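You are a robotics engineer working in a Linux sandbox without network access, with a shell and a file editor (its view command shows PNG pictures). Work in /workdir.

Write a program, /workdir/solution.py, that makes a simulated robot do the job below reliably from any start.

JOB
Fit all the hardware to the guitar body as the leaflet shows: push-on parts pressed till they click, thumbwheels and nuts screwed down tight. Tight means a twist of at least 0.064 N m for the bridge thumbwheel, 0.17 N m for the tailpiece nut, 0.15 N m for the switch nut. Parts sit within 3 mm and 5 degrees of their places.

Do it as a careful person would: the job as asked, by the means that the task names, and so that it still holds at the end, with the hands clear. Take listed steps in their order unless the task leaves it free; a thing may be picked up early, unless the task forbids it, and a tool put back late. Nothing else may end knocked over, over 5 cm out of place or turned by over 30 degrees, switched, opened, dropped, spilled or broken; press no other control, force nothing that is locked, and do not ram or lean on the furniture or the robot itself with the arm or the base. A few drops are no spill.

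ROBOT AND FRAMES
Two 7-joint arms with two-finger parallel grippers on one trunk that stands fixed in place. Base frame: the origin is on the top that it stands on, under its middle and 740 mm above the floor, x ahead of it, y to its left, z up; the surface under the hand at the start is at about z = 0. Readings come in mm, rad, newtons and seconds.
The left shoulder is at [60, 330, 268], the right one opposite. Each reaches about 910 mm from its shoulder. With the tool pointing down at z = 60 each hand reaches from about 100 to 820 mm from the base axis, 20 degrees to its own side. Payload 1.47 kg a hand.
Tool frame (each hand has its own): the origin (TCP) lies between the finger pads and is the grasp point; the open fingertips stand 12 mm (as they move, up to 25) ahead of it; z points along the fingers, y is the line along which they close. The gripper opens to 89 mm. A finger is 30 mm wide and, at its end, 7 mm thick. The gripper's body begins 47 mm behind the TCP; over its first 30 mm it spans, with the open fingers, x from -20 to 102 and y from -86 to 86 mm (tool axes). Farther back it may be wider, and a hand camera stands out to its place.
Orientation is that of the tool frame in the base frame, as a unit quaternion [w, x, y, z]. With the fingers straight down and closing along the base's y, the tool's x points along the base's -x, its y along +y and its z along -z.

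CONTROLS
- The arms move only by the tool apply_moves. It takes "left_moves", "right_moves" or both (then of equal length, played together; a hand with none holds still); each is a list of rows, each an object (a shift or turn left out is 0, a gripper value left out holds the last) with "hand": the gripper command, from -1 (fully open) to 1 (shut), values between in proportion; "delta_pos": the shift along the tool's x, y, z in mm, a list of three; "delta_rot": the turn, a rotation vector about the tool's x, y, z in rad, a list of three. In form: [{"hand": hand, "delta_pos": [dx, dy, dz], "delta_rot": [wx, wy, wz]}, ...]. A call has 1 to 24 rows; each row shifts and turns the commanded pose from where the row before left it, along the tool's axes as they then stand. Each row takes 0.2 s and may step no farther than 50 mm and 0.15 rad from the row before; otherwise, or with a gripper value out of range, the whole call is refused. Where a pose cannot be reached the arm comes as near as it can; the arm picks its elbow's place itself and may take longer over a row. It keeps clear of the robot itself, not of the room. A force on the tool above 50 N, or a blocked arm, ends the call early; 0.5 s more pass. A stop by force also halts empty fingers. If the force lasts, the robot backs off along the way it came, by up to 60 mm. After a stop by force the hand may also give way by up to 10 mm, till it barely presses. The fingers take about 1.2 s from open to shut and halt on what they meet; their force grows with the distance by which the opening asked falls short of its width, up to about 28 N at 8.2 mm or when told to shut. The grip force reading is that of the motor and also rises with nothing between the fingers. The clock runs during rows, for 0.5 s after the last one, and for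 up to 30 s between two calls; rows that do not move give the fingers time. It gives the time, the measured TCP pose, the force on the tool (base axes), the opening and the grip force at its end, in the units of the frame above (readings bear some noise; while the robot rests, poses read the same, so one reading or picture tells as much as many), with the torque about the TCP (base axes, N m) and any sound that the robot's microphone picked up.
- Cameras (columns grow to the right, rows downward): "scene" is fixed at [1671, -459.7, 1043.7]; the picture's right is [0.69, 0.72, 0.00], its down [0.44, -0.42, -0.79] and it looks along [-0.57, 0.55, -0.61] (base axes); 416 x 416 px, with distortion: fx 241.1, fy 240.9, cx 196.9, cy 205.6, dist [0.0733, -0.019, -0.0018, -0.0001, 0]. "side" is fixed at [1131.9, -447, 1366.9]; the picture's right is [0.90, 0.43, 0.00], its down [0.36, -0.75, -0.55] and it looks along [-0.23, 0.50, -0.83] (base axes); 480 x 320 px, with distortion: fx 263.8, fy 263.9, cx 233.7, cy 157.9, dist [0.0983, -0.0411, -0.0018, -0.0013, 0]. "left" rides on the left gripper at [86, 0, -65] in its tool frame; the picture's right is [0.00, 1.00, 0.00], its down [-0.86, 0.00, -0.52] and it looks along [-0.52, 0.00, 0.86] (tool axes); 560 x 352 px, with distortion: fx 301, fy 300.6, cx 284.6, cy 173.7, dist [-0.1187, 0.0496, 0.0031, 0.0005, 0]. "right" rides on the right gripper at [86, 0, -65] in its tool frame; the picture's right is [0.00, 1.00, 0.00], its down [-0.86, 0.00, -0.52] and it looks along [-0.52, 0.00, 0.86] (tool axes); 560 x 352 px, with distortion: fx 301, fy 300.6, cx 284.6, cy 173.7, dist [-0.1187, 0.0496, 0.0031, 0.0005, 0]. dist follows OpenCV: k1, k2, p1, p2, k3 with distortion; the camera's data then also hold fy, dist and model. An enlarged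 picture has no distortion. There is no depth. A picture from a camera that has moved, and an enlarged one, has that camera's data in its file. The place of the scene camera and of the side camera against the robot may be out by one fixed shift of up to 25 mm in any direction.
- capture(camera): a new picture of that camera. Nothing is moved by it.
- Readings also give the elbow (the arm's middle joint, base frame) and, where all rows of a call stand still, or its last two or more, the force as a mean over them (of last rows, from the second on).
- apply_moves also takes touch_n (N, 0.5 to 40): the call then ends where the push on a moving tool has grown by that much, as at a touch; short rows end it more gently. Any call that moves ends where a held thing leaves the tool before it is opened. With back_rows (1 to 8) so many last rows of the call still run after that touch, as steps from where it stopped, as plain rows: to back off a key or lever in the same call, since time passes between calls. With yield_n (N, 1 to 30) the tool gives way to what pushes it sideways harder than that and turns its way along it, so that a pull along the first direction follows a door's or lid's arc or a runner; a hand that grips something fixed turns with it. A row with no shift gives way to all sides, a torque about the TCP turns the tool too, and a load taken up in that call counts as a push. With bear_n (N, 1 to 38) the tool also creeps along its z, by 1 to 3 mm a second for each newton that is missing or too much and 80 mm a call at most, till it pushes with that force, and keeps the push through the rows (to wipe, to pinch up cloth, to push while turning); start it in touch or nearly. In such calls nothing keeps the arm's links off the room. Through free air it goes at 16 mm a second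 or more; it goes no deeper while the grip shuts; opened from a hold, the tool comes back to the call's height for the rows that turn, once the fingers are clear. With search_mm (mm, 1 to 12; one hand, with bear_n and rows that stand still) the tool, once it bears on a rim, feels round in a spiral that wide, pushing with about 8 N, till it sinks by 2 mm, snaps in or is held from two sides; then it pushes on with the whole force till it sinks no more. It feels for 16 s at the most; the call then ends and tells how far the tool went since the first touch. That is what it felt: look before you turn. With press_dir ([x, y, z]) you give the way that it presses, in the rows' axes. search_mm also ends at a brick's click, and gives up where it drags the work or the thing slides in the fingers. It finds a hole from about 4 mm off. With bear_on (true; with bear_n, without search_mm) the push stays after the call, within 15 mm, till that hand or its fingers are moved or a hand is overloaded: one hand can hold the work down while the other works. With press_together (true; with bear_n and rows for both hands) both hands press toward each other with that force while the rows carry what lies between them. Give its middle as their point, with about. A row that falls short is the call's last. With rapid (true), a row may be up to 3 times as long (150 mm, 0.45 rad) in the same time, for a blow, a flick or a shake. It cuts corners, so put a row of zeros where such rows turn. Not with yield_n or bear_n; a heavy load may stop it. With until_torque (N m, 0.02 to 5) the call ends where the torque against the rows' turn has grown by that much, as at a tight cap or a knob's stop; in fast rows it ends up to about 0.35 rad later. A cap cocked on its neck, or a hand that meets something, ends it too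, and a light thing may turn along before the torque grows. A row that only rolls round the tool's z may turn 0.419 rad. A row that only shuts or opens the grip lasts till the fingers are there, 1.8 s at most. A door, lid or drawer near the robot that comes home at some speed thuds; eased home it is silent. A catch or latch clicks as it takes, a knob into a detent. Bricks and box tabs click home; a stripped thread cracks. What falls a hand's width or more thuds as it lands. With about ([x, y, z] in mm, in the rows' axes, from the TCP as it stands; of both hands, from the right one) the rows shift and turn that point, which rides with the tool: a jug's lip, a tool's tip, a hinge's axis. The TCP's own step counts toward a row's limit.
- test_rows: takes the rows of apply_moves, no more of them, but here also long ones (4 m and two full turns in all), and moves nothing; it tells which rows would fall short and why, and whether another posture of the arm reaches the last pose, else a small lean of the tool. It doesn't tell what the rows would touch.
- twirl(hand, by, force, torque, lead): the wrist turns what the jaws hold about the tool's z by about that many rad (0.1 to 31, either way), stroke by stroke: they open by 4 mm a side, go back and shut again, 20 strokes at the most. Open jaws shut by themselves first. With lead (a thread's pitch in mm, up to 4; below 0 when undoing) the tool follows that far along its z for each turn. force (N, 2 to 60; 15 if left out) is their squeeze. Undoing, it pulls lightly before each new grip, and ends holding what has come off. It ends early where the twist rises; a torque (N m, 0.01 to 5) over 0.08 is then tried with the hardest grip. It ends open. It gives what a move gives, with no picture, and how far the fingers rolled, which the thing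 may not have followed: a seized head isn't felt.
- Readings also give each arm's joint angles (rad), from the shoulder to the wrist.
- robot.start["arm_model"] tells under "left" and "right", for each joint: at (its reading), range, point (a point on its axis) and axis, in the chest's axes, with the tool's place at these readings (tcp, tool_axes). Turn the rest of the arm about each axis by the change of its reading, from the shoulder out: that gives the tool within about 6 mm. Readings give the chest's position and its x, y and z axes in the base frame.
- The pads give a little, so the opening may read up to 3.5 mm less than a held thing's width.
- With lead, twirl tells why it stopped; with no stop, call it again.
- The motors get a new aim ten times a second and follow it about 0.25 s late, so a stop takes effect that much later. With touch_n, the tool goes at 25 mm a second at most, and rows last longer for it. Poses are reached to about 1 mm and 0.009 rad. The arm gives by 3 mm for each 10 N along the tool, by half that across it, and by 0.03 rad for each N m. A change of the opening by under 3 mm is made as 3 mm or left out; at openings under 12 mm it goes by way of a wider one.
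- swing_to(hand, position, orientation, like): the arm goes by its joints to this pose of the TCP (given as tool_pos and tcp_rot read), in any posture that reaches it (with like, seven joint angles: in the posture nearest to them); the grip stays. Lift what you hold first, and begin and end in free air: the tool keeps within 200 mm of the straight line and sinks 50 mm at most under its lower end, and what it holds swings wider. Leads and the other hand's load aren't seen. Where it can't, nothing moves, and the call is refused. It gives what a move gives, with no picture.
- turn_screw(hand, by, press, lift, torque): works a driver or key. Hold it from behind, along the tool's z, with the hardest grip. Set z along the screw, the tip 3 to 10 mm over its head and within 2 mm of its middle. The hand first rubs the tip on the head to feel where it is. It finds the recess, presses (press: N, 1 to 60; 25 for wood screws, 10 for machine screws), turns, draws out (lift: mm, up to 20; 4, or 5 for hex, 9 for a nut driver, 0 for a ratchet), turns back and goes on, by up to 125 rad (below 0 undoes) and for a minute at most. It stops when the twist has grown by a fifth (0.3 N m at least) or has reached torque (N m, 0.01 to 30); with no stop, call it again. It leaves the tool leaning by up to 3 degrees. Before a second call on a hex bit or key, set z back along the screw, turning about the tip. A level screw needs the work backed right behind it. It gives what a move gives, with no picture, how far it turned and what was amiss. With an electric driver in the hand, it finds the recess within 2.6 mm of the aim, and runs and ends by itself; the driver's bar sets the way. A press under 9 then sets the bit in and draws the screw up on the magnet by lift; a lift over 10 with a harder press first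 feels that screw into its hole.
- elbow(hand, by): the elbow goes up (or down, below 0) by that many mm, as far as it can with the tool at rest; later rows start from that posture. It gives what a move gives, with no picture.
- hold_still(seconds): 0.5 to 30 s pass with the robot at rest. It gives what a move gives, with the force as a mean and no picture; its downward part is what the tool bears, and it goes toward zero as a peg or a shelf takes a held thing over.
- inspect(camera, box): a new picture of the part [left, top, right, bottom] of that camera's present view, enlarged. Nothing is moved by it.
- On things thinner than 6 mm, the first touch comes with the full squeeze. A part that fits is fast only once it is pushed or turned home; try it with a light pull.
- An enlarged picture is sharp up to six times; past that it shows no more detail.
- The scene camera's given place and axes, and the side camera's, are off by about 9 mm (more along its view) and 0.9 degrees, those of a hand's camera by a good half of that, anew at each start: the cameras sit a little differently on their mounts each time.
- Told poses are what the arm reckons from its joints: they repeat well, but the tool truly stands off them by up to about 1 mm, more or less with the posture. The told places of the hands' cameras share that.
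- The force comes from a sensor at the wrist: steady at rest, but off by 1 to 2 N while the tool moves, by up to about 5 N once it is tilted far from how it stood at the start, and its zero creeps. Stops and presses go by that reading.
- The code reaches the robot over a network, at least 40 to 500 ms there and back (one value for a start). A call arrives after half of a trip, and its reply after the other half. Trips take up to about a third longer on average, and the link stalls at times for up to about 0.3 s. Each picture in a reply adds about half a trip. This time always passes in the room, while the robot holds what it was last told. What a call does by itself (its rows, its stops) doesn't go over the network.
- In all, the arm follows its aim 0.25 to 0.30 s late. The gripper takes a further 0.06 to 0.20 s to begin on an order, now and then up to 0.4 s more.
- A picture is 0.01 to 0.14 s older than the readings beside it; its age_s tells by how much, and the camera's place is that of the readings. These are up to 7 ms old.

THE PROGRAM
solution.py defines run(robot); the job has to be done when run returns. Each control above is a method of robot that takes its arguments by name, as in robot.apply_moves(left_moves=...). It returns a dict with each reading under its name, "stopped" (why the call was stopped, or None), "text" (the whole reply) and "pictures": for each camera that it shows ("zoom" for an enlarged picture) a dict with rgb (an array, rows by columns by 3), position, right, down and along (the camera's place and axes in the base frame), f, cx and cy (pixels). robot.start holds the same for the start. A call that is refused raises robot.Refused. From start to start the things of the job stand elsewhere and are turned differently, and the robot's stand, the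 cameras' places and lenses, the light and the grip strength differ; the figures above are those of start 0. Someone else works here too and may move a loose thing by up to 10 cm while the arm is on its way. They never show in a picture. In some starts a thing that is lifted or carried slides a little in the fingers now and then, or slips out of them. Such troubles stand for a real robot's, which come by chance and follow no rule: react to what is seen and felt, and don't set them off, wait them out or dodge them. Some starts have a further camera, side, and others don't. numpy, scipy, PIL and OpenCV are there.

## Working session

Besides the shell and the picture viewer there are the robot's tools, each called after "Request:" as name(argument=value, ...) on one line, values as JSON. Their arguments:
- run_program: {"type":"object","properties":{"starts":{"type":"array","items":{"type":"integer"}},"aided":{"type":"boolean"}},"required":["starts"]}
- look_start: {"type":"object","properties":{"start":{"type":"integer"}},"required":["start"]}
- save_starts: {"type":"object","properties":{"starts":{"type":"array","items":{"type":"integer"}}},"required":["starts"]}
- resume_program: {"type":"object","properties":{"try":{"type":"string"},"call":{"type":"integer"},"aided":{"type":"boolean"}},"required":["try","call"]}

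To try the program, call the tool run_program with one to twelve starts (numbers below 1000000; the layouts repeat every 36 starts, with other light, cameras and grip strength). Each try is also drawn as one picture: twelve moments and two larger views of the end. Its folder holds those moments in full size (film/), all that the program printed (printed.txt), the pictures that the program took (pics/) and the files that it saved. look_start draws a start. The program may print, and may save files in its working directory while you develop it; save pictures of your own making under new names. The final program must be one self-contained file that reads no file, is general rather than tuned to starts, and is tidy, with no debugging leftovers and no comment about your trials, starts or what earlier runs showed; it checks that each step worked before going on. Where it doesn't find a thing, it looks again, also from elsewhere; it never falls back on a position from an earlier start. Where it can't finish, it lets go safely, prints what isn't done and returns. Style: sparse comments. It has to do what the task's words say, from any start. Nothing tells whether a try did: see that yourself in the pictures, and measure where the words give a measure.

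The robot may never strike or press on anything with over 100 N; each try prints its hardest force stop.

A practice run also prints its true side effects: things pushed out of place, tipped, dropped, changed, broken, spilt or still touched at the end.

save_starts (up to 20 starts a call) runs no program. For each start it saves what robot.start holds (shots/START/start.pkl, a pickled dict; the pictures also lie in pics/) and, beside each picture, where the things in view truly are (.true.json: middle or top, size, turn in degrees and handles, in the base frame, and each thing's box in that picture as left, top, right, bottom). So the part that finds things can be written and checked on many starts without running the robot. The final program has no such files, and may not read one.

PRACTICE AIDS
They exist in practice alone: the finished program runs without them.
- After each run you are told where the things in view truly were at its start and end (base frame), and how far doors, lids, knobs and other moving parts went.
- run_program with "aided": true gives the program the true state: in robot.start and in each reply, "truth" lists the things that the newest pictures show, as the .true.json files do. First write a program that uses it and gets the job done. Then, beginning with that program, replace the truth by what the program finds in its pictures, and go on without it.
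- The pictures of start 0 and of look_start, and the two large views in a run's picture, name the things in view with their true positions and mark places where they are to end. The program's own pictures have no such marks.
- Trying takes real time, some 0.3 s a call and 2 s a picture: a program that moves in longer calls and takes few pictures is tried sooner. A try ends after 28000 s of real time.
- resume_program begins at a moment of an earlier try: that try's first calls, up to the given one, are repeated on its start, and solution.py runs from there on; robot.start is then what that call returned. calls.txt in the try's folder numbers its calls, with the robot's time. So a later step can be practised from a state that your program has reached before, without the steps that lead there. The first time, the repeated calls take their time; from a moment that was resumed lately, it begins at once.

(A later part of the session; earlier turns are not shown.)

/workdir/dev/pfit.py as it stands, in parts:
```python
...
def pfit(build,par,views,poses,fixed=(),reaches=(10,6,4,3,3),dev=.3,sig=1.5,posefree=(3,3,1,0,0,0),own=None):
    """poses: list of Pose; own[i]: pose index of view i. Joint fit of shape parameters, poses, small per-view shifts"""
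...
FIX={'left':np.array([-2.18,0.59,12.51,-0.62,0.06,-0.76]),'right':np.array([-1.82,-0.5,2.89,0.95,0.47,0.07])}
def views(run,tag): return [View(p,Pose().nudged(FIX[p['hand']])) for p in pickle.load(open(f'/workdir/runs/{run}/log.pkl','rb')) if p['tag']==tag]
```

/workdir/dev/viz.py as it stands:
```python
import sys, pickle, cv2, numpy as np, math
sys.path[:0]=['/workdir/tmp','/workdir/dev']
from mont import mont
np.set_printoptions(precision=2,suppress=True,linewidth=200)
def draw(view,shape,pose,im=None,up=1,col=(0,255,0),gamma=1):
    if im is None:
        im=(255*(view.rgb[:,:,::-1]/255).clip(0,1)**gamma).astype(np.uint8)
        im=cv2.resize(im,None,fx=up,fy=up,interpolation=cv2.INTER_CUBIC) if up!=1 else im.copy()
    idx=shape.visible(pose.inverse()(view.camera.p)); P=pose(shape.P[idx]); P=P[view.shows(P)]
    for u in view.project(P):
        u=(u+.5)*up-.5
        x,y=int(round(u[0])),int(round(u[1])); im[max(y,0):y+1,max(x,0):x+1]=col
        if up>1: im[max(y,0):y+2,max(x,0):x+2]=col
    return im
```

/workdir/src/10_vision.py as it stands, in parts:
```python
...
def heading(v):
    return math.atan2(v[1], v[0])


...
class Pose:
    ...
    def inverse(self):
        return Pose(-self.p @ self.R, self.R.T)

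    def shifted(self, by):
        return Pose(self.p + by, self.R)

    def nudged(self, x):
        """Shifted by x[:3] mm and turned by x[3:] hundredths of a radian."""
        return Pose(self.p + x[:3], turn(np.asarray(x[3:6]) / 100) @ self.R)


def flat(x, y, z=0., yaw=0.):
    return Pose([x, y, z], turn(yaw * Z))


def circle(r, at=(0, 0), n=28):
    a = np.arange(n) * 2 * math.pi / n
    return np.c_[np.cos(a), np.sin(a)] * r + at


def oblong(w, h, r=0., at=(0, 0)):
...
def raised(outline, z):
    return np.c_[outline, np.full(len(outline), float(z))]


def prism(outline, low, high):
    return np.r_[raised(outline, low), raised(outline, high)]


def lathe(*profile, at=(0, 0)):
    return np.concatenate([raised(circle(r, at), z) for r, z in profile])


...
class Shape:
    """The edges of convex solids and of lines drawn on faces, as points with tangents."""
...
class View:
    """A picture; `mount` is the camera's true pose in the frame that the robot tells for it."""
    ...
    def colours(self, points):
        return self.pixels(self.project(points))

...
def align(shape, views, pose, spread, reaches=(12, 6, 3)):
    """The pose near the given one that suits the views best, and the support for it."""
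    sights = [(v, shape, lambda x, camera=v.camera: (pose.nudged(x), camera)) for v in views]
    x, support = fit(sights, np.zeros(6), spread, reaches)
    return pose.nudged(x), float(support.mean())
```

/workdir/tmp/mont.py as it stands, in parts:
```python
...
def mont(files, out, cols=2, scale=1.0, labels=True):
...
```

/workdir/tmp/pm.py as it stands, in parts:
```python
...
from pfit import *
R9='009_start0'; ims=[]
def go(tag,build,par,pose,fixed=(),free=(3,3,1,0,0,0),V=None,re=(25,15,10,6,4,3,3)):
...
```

View /workdir/tmp/a.png

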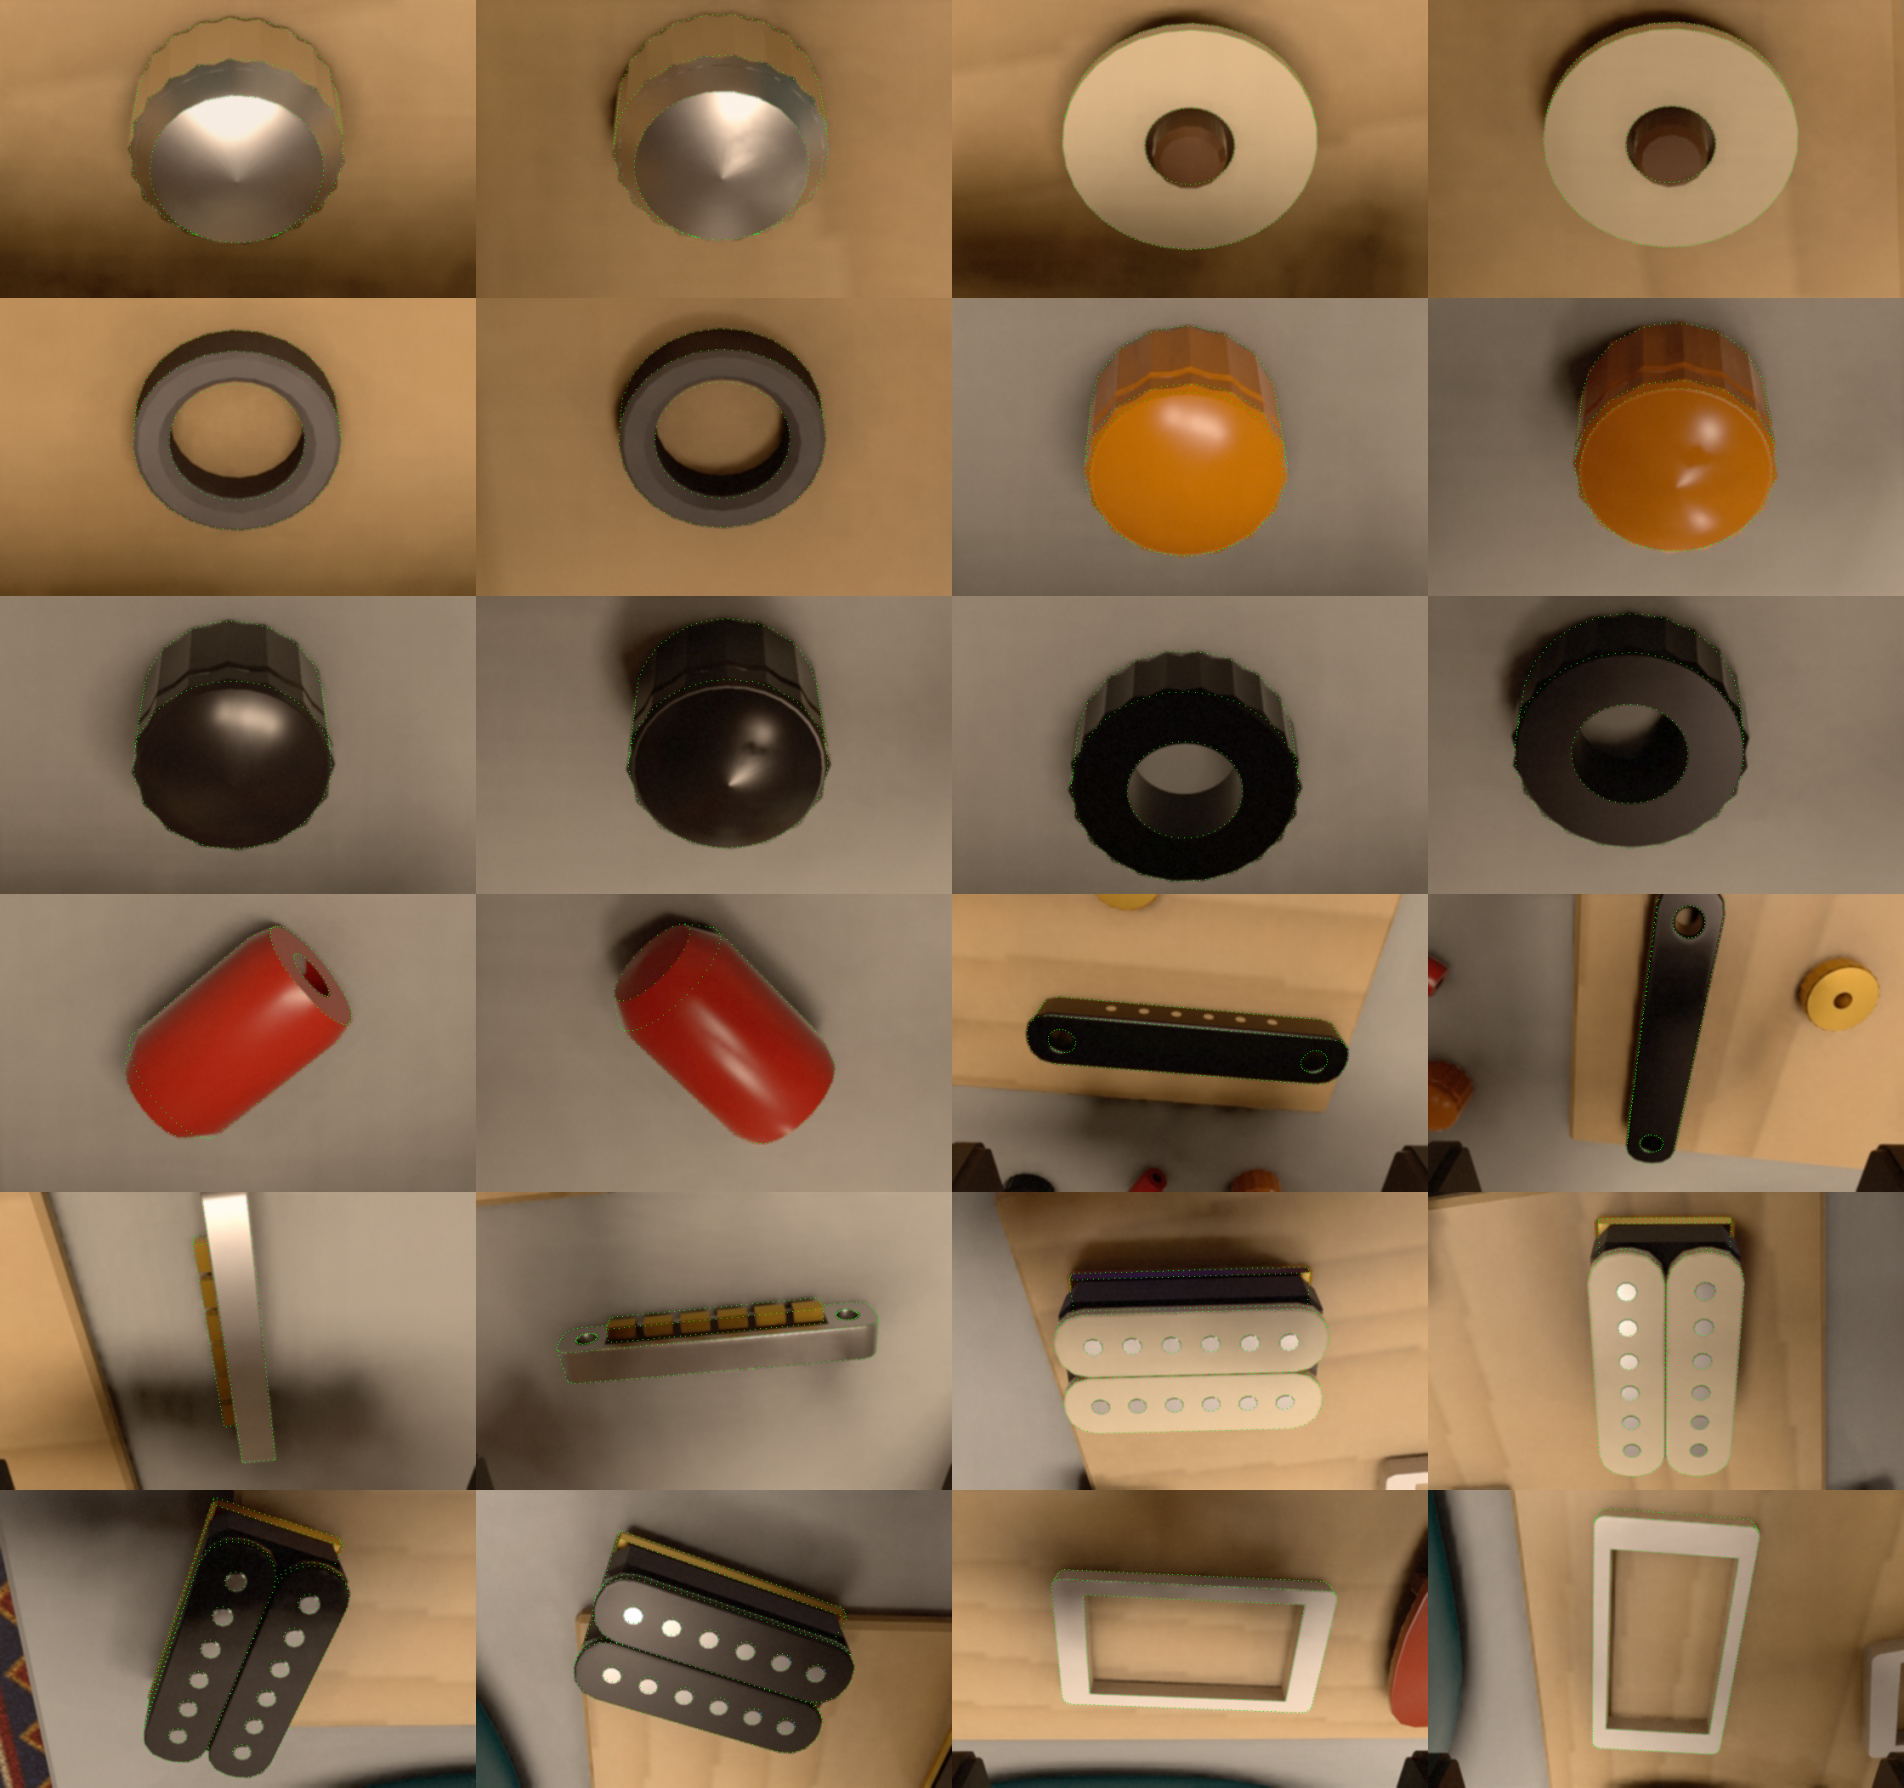

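```bash
cd /workdir; cat > tmp/pm2.py <<'EOF'
import sys; sys.path[:0]=['dev']
from pfit import *
R9='009_start0'; ims=[]
d=math.radians
G=flat(539,-35,0,d(92.66))@flat(0,1.2); GR=G.shifted([-.55,.65,0])
def go(tag,build,par,pose,fixed=(),free=(2,2,0,0,0,0),V=None,re=(25,15,10,6,4,3,3),dev=.25,pre=True):
    V=V or views(R9,tag)
    if pre: pose,_=align(build(type('P',(),par)),V,pose,free,(20,12))
    out,S,ps,P,sup=pfit(build,par,V,[pose],fixed,posefree=free,reaches=re,dev=dev)
    print(tag,out,P[0].p,GR.inverse()(P[0].p),round(math.degrees(heading(P[0].R[:,0])),1),sup)
    ims.extend(draw(v,S,p,gamma=.7) for v,p in list(zip(V,ps))[:2]); return P[0],out
go('stud',lambda p:Shape([lathe((p.r,p.z0),(p.r,p.z1),(p.r2,p.z2))],step=.4),dict(r=3,z0=42,z1=63.5,r2=1.9,z2=65),GR@flat(-126,41))
go('post',lambda p:Shape([lathe((p.r,43),(p.r,p.z1),(p.r2,p.z2)),lathe((p.rf,42),(p.rf,p.zf))],step=.4),dict(r=2.5,z1=62,r2=1.5,z2=63,rf=5,zf=43),GR@flat(-77,37))
go('pot',lambda p:Shape([lathe((p.r,44),(p.r,p.z1),(p.r2,p.z2))],[raised(circle(p.rh,n=6),p.zh)],step=.4),dict(r=3,z1=56,r2=2,z2=57,rh=6,zh=44),GR@flat(-101,-87))
go('peg',lambda p:Shape([lathe((p.r,50),(p.r,p.z1),(p.r2,p.z2)),lathe((p.rf,42),(p.rf,p.zf))],step=.4),dict(r=2.5,z1=56,r2=1.6,z2=57,rf=6,zf=49.5),GR@flat(10,-79))
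go('switch',lambda p:Shape([lathe((p.r,59),(p.r,p.z1),(p.r2,p.z2)),lathe((p.rm,52),(p.rm,p.zm)),lathe((p.rf,42),(p.rf,p.zf))],step=.4),dict(r=2,z1=69,r2=1.2,z2=70,rm=3.5,zm=58,rf=5.5,zf=52),GR@flat(128,91))
V=views(R9,'tail')
go('wheel',lambda p:Shape([lathe((p.r,0),(p.r,p.h))],[raised(circle(p.ri),8)],step=.7),dict(r=11.1,h=7.7,ri=3),flat(462,324,8),V=V[1:],re=(6,4,3))
# guard ortho
V=views(R9,'guard'); P0=flat(417,-359,0,d(90))
u,w=np.meshgrid(np.arange(-70,70,.25),np.arange(44,-44,-.25))
for v in V[1:]+views(R9,'guard')[:1]:
    m=v.colours(P0(np.stack([u,w,u*0+22],-1))).astype(np.uint8)[:,:,::-1].copy()
    for k in range(-60,70,10):
        c=int((k+70)/.25); cv2.line(m,(c,0),(c,8),(0,255,255)); cv2.putText(m,str(k),(c-12,20),0,.4,(0,255,255))
    for k in range(-40,50,10):
        c=int((44-k)/.25); cv2.line(m,(0,c),(8,c),(0,255,255)); cv2.putText(m,str(k),(10,c+4),0,.4,(0,255,255))
    ims.append(m)
mont(ims,'tmp/a.png',4,.85)
EOF
python3 tmp/pm2.py
```

```text
stud {'r': 2.74, 'z0': 44.93, 'z1': 62.94, 'r2': 1.77, 'z2': 65.41} [ 502.28 -160.28    0.  ] [-124.12   40.78    0.  ] 92.7 [0.69 0.84 0.84]
post {'r': 2.29, 'z1': 61.45, 'r2': 1.44, 'z2': 62.71, 'rf': 4.68, 'zf': 42.68} [ 503.68 -112.31    0.  ] [-76.27  37.15   0.  ] 92.7 [0.73 0.76 0.66]
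pot {'r': 2.96, 'z1': 53.87, 'r2': 2.0, 'z2': 55.1, 'rh': 6.43, 'zh': 42.9} [ 628.66 -130.29    0.  ] [-100.02  -86.86    0.  ] 92.7 [0.76 0.76 0.72]
peg {'r': 2.49, 'z1': 55.92, 'r2': 1.59, 'z2': 57.27, 'rf': 5.8, 'zf': 49.94} [614.7  -18.96   0.  ] [ 11.83 -78.08   0.  ] 92.7 [0.52 0.58 0.49]
switch {'r': 2.0, 'z1': 68.09, 'r2': 1.27, 'z2': 69.09, 'rm': 3.58, 'zm': 58.11, 'rf': 5.5, 'zf': 51.93} [441.49  88.84   0.  ] [127.56  89.94   0.  ] 92.7 [0.71 0.7  0.7 ]
wheel {'r': 11.02, 'h': 7.5, 'ri': 2.75} [461.13 324.28   8.  ] [361.83  59.39   8.  ] -0.0 [0.75 0.79]
```

View /workdir/tmp/a.png

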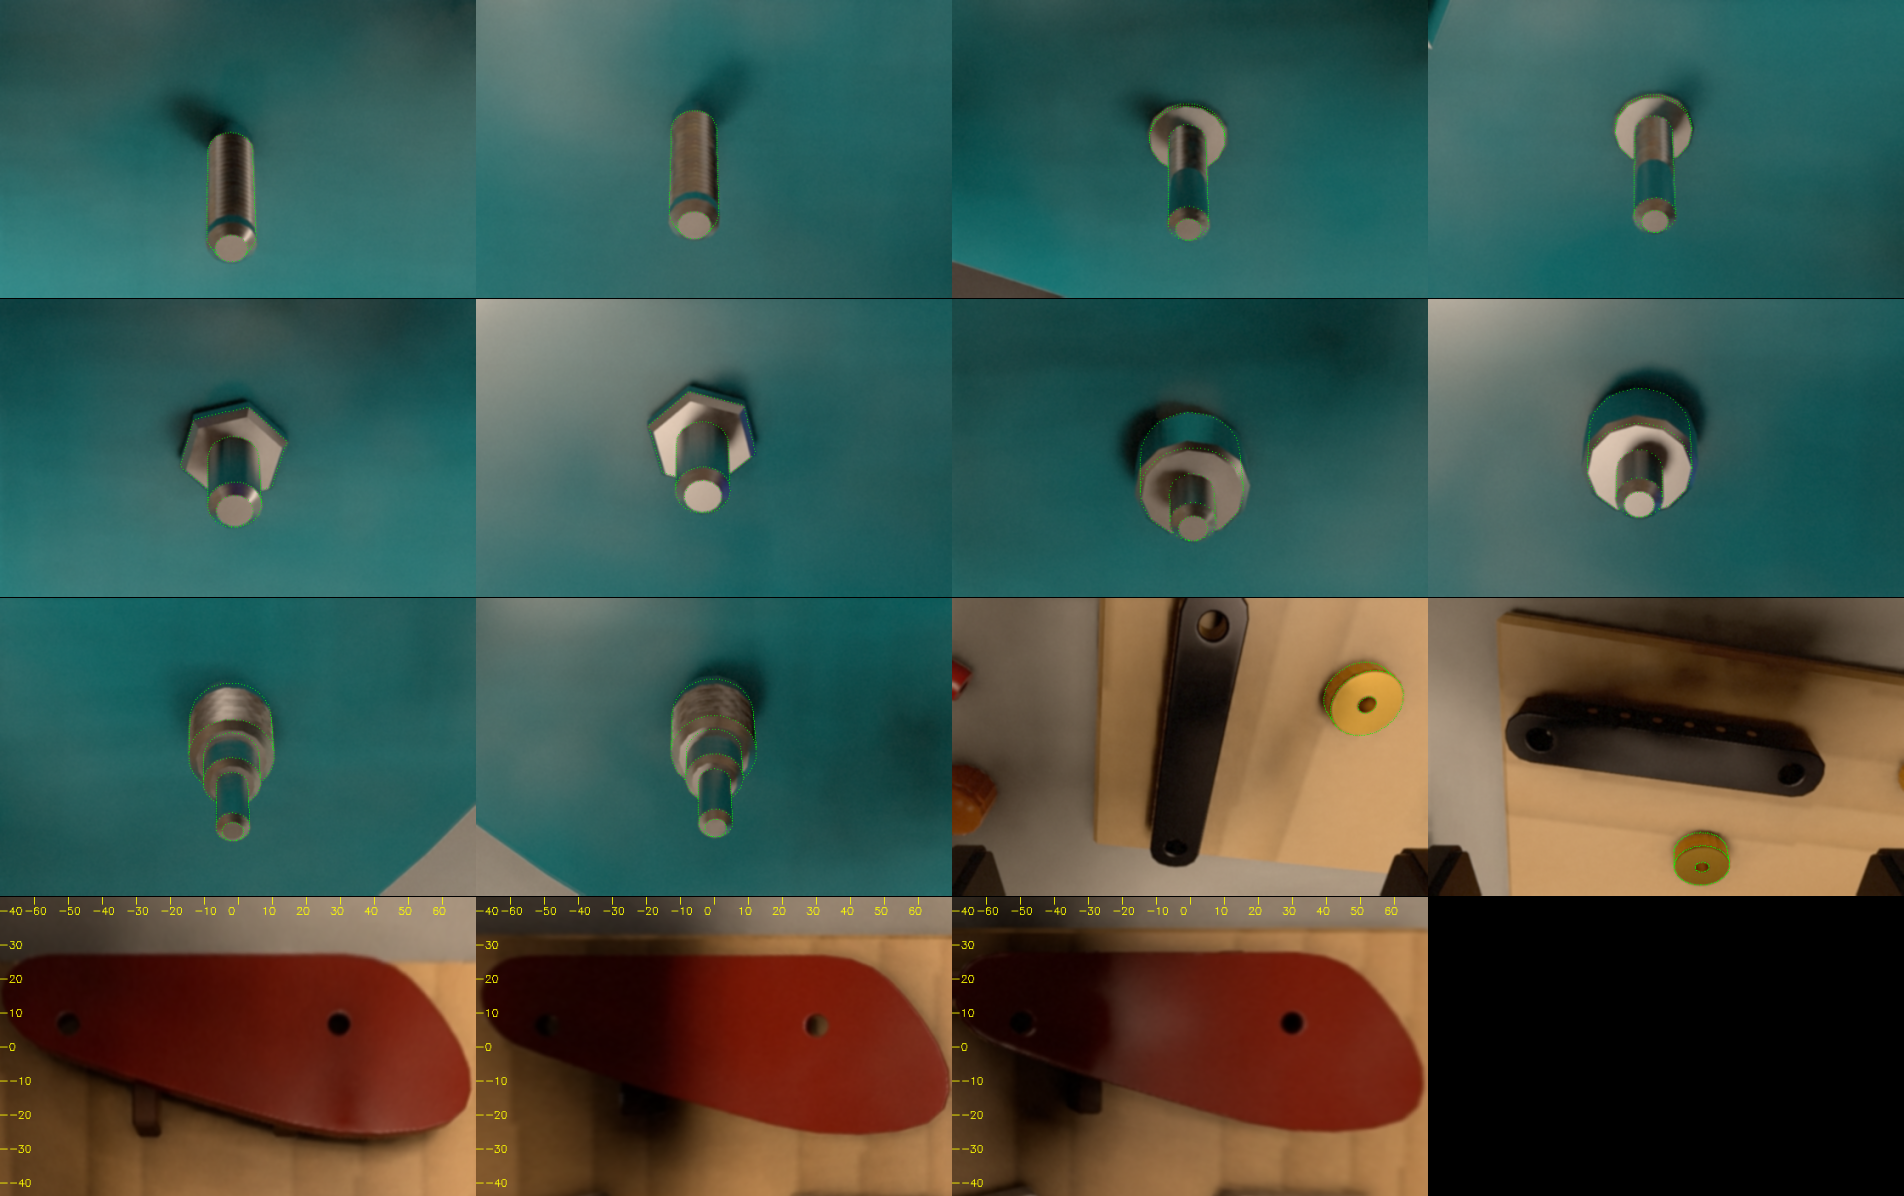

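```bash
cd /workdir; sed -i "s/^sig=np.r_\(.*\)$/sig=np.r_\1\nfor k in ('c0','c1','h0','h1','hv'): sig[names.index(k)]=1e-3/" tmp/gm1.py; sed -i 's/^for i in range(nv): print.*$//' tmp/gm1.py; python3 tmp/gm1.py | tail -3
cat > tmp/pm3.py <<'EOF'
import sys; sys.path[:0]=['dev']
from pfit import *
D=pickle.load(open('tmp/gm1.pkl','rb')); G=Pose(*D['G'])
L=[p for p in pickle.load(open('runs/008_start0/log.pkl','rb')) if p['tag']=='']
FP=Shape([prism(oblong(36,40,0,(0,s*62)),-60,16) for s in (1,-1)]).planes
V=[View(p,covers=[(Pose(p['tp'],p['tR']),pl,0) for pl in FP]) for p in L]
for v,c in zip(V,D['cams']): v.camera=Pose(*c)
print(', '.join('%.1f, %.1f'%tuple(k) for k in D['kn']))
mk=lambda r,z0,z1,r2,z2:Shape([lathe((r,z0),(r,z1),(r2,z2))],step=.5)
for n,S,uv in [('stud',mk(2.9,43,64,1.8,65.3),[(-124,41),(-124,-41)]),('post',mk(2.35,43,61.6,1.45,62.7),[(-76,37),(-76,-37)]),('pot',mk(3,43,54,2,55.1),[(-158,-81),(-132,-121),(-100,-87),(-72,-123)]),('peg',mk(2.5,50,56,1.6,57.1),[(12,-78),(92,-78)]),('sw',mk(2,59,68.1,1.27,69.1),[(128,90)])]:
    for u,w in uv:
        P,s=align(S,V,G@flat(u,w),[2,2,1,0,0,0],(6,4,3,2,2)); print(n,G.inverse()(P.p),s)
# fingers
F=[p for p in pickle.load(open('runs/009_start0/log.pkl','rb')) if p['tag']=='finger']
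def fing(p,w):
    S=[]
    for s in (1,-1):
        for o,y0,y1 in ((oblong(2*p.hx,42,4,(0,p.zt-21)),p.tp,p.t),(oblong(2*p.px,40,3,(0,p.zt-p.dz-20)),p.y0,p.tp)):
            S.append(np.array([[a,s*(w/2+y),b] for a,b in o for y in (y0,y1)]))
    S=Shape(S,step=.7); S.sharp[:]=False; S.weight[S.P[:,2]<p.zt-14]=0; return S
ims=[]
for p in F:
    v=View(p,Pose().nudged(FIX[p['hand']])); w=p['w']; zt={88.9:12,66.9:19,44.9:23,24.:25,0.:25}[w]
    par=dict(hx=15.5,zt=zt,tp=1.7,t=7,px=15,dz=1,y0=0)
    T=Pose(p['tp'],p['tR'])
    out,S,ps,P,sup=pfit(lambda q:fing(q,w),par,[v],[T],fixed=('hx','px'),posefree=(0,1,0,0,0,0),reaches=(12,8,5,3,3),dev=.001)
    print(p['hand'],w,out,T.inverse()(P[0].p),sup); ims.append(draw(v,S,P[0],gamma=.5,up=1))
mont([ims[k] for k in (0,6,8,9)],'tmp/a.png',2,1.5)
EOF
python3 tmp/pm3.py
```

```text
2 [0.1, 0.14, 0.13, 0.1, 0.29]
{'top': 40.73, 'cw': 40.52, 'ch': 72.04, 'ctop': 41.55, 'floor': 26.34, 'c0': -26.0, 'c1': 68.0, 'bw': 6.8, 'bh': 20.76, 'h0': 120.0, 'h1': 162.0, 'hv': 18.0, 'hr': 1.85, 'hz': 26.36, 'pk': 104.25, 'pv': 28.6}
[-2.24  0.67 11.92 -0.62  0.05 -0.77 -1.9  -0.52  2.24  0.95  0.47  0.07]
176.0, 35.3, 164.4, 37.1, 157.9, 43.3, 159.4, 51.3, 166.4, 59.2, 184.4, 66.0, 200.5, 75.0, 208.7, 83.4, 207.0, 93.3, 196.6, 105.7, 180.1, 116.2, 159.1, 124.5, 136.4, 127.2, 110.0, 125.1, 83.6, 119.2, 60.5, 111.5, 37.4, 109.1, 17.6, 111.2, -2.2, 117.5, -22.1, 127.9, -45.0, 139.3, -71.5, 147.6, -101.2, 151.7, -129.1, 147.2, -151.8, 137.1, -171.6, 120.3, -188.2, 95.9, -200.3, 68.1, -206.8, 36.8, -209.3, 3.7, -210.1, -32.7, -205.9, -64.1, -197.6, -90.7, -183.3, -116.2, -161.9, -136.7, -138.3, -150.2, -114.4, -153.8, -88.0, -150.1, -65.2, -142.4, -45.8, -131.4, -25.7, -120.2, -2.2, -113.2, 20.9, -111.6, 44.0, -113.6, 66.9, -118.7, 93.4, -122.8, 119.9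, -122.4, 142.8, -119.3, 156.9, -113.0, 165.0, -104.7, 166.7, -95.4, 160.1, -88.1, 147.9, -76.5, 137.9, -66.7, 133.6, -58.4, 136.4, -49.1, 143.0, -40.8, 151.2, -36.7, 162.8, -35.5, 176.0, -35.7
stud [-123.99   40.93   -0.28] 0.32898431811680545
stud [-123.94  -40.92   -0.14] 0.29787446595522804
post [-75.96  36.98   0.5 ] 0.5318857083533416
post [-76.01 -36.9    0.3 ] 0.4413482572975664
pot [-157.91  -81.89    0.73] 0.21785662694711608
pot [-131.97 -120.98    0.85] 0.20659200296418911
pot [-100.12  -86.92    0.57] 0.31480426950770746
pot [ -71.98 -121.89    0.67] 0.32148847334942565
peg [ 12.03 -77.99  -0.12] 0.7022893177175156
peg [ 92.04 -78.    -0.12] 0.6162687428726366
sw [128.04  89.96   1.51] 0.4713214395867611
right 88.9 {'hx': 15.5, 'zt': 11.87, 'tp': 1.83, 't': 6.27, 'px': 15, 'dz': 0.93, 'y0': -0.16} [-0.    0.31 -0.  ] [0.69]
left 88.9 {'hx': 15.5, 'zt': 13.77, 'tp': 2.89, 't': 7.46, 'px': 15, 'dz': 1.59, 'y0': 0.5} [ 0.    1.21 -0.  ] [0.75]
right 66.9 {'hx': 15.5, 'zt': 19.11, 'tp': 1.98, 't': 6.46, 'px': 15, 'dz': 1.11, 'y0': -0.08} [ 0.    0.34 -0.  ] [0.66]
left 66.9 {'hx': 15.5, 'zt': 21.1, 'tp': 2.64, 't': 7.29, 'px': 15, 'dz': 1.6, 'y0': 0.44} [ 0.    1.11 -0.  ] [0.67]
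right 44.9 {'hx': 15.5, 'zt': 23.26, 'tp': 1.95, 't': 6.62, 'px': 15, 'dz': 1.47, 'y0': -0.11} [ 0.    0.38 -0.  ] [0.64]
left 44.9 {'hx': 15.5, 'zt': 23.4, 'tp': 0.84, 't': 7.26, 'px': 15, 'dz': 0.04, 'y0': 0.27} [ 0.    1.22 -0.  ] [0.51]
right 24.0 {'hx': 15.5, 'zt': 24.67, 'tp': 1.91, 't': 6.68, 'px': 15, 'dz': 1.95, 'y0': -0.1} [ 0.    0.37 -0.  ] [0.63]
left 24.0 {'hx': 15.5, 'zt': 26.57, 'tp': 1.1, 't': 7.03, 'px': 15, 'dz': 2.03, 'y0': 0.11} [ 0.    1.21 -0.  ] [0.54]
right 0.0 {'hx': 15.5, 'zt': 23.99, 'tp': 1.1, 't': 5.9, 'px': 15, 'dz': 2.01, 'y0': 0.2} [ 0.    0.37 -0.  ] [0.47]
left 0.0 {'hx': 15.5, 'zt': 25.86, 'tp': 1.86, 't': 6.75, 'px': 15, 'dz': 2.06, 'y0': 0.15} [ 0.    0.46 -0.  ] [0.25]
```

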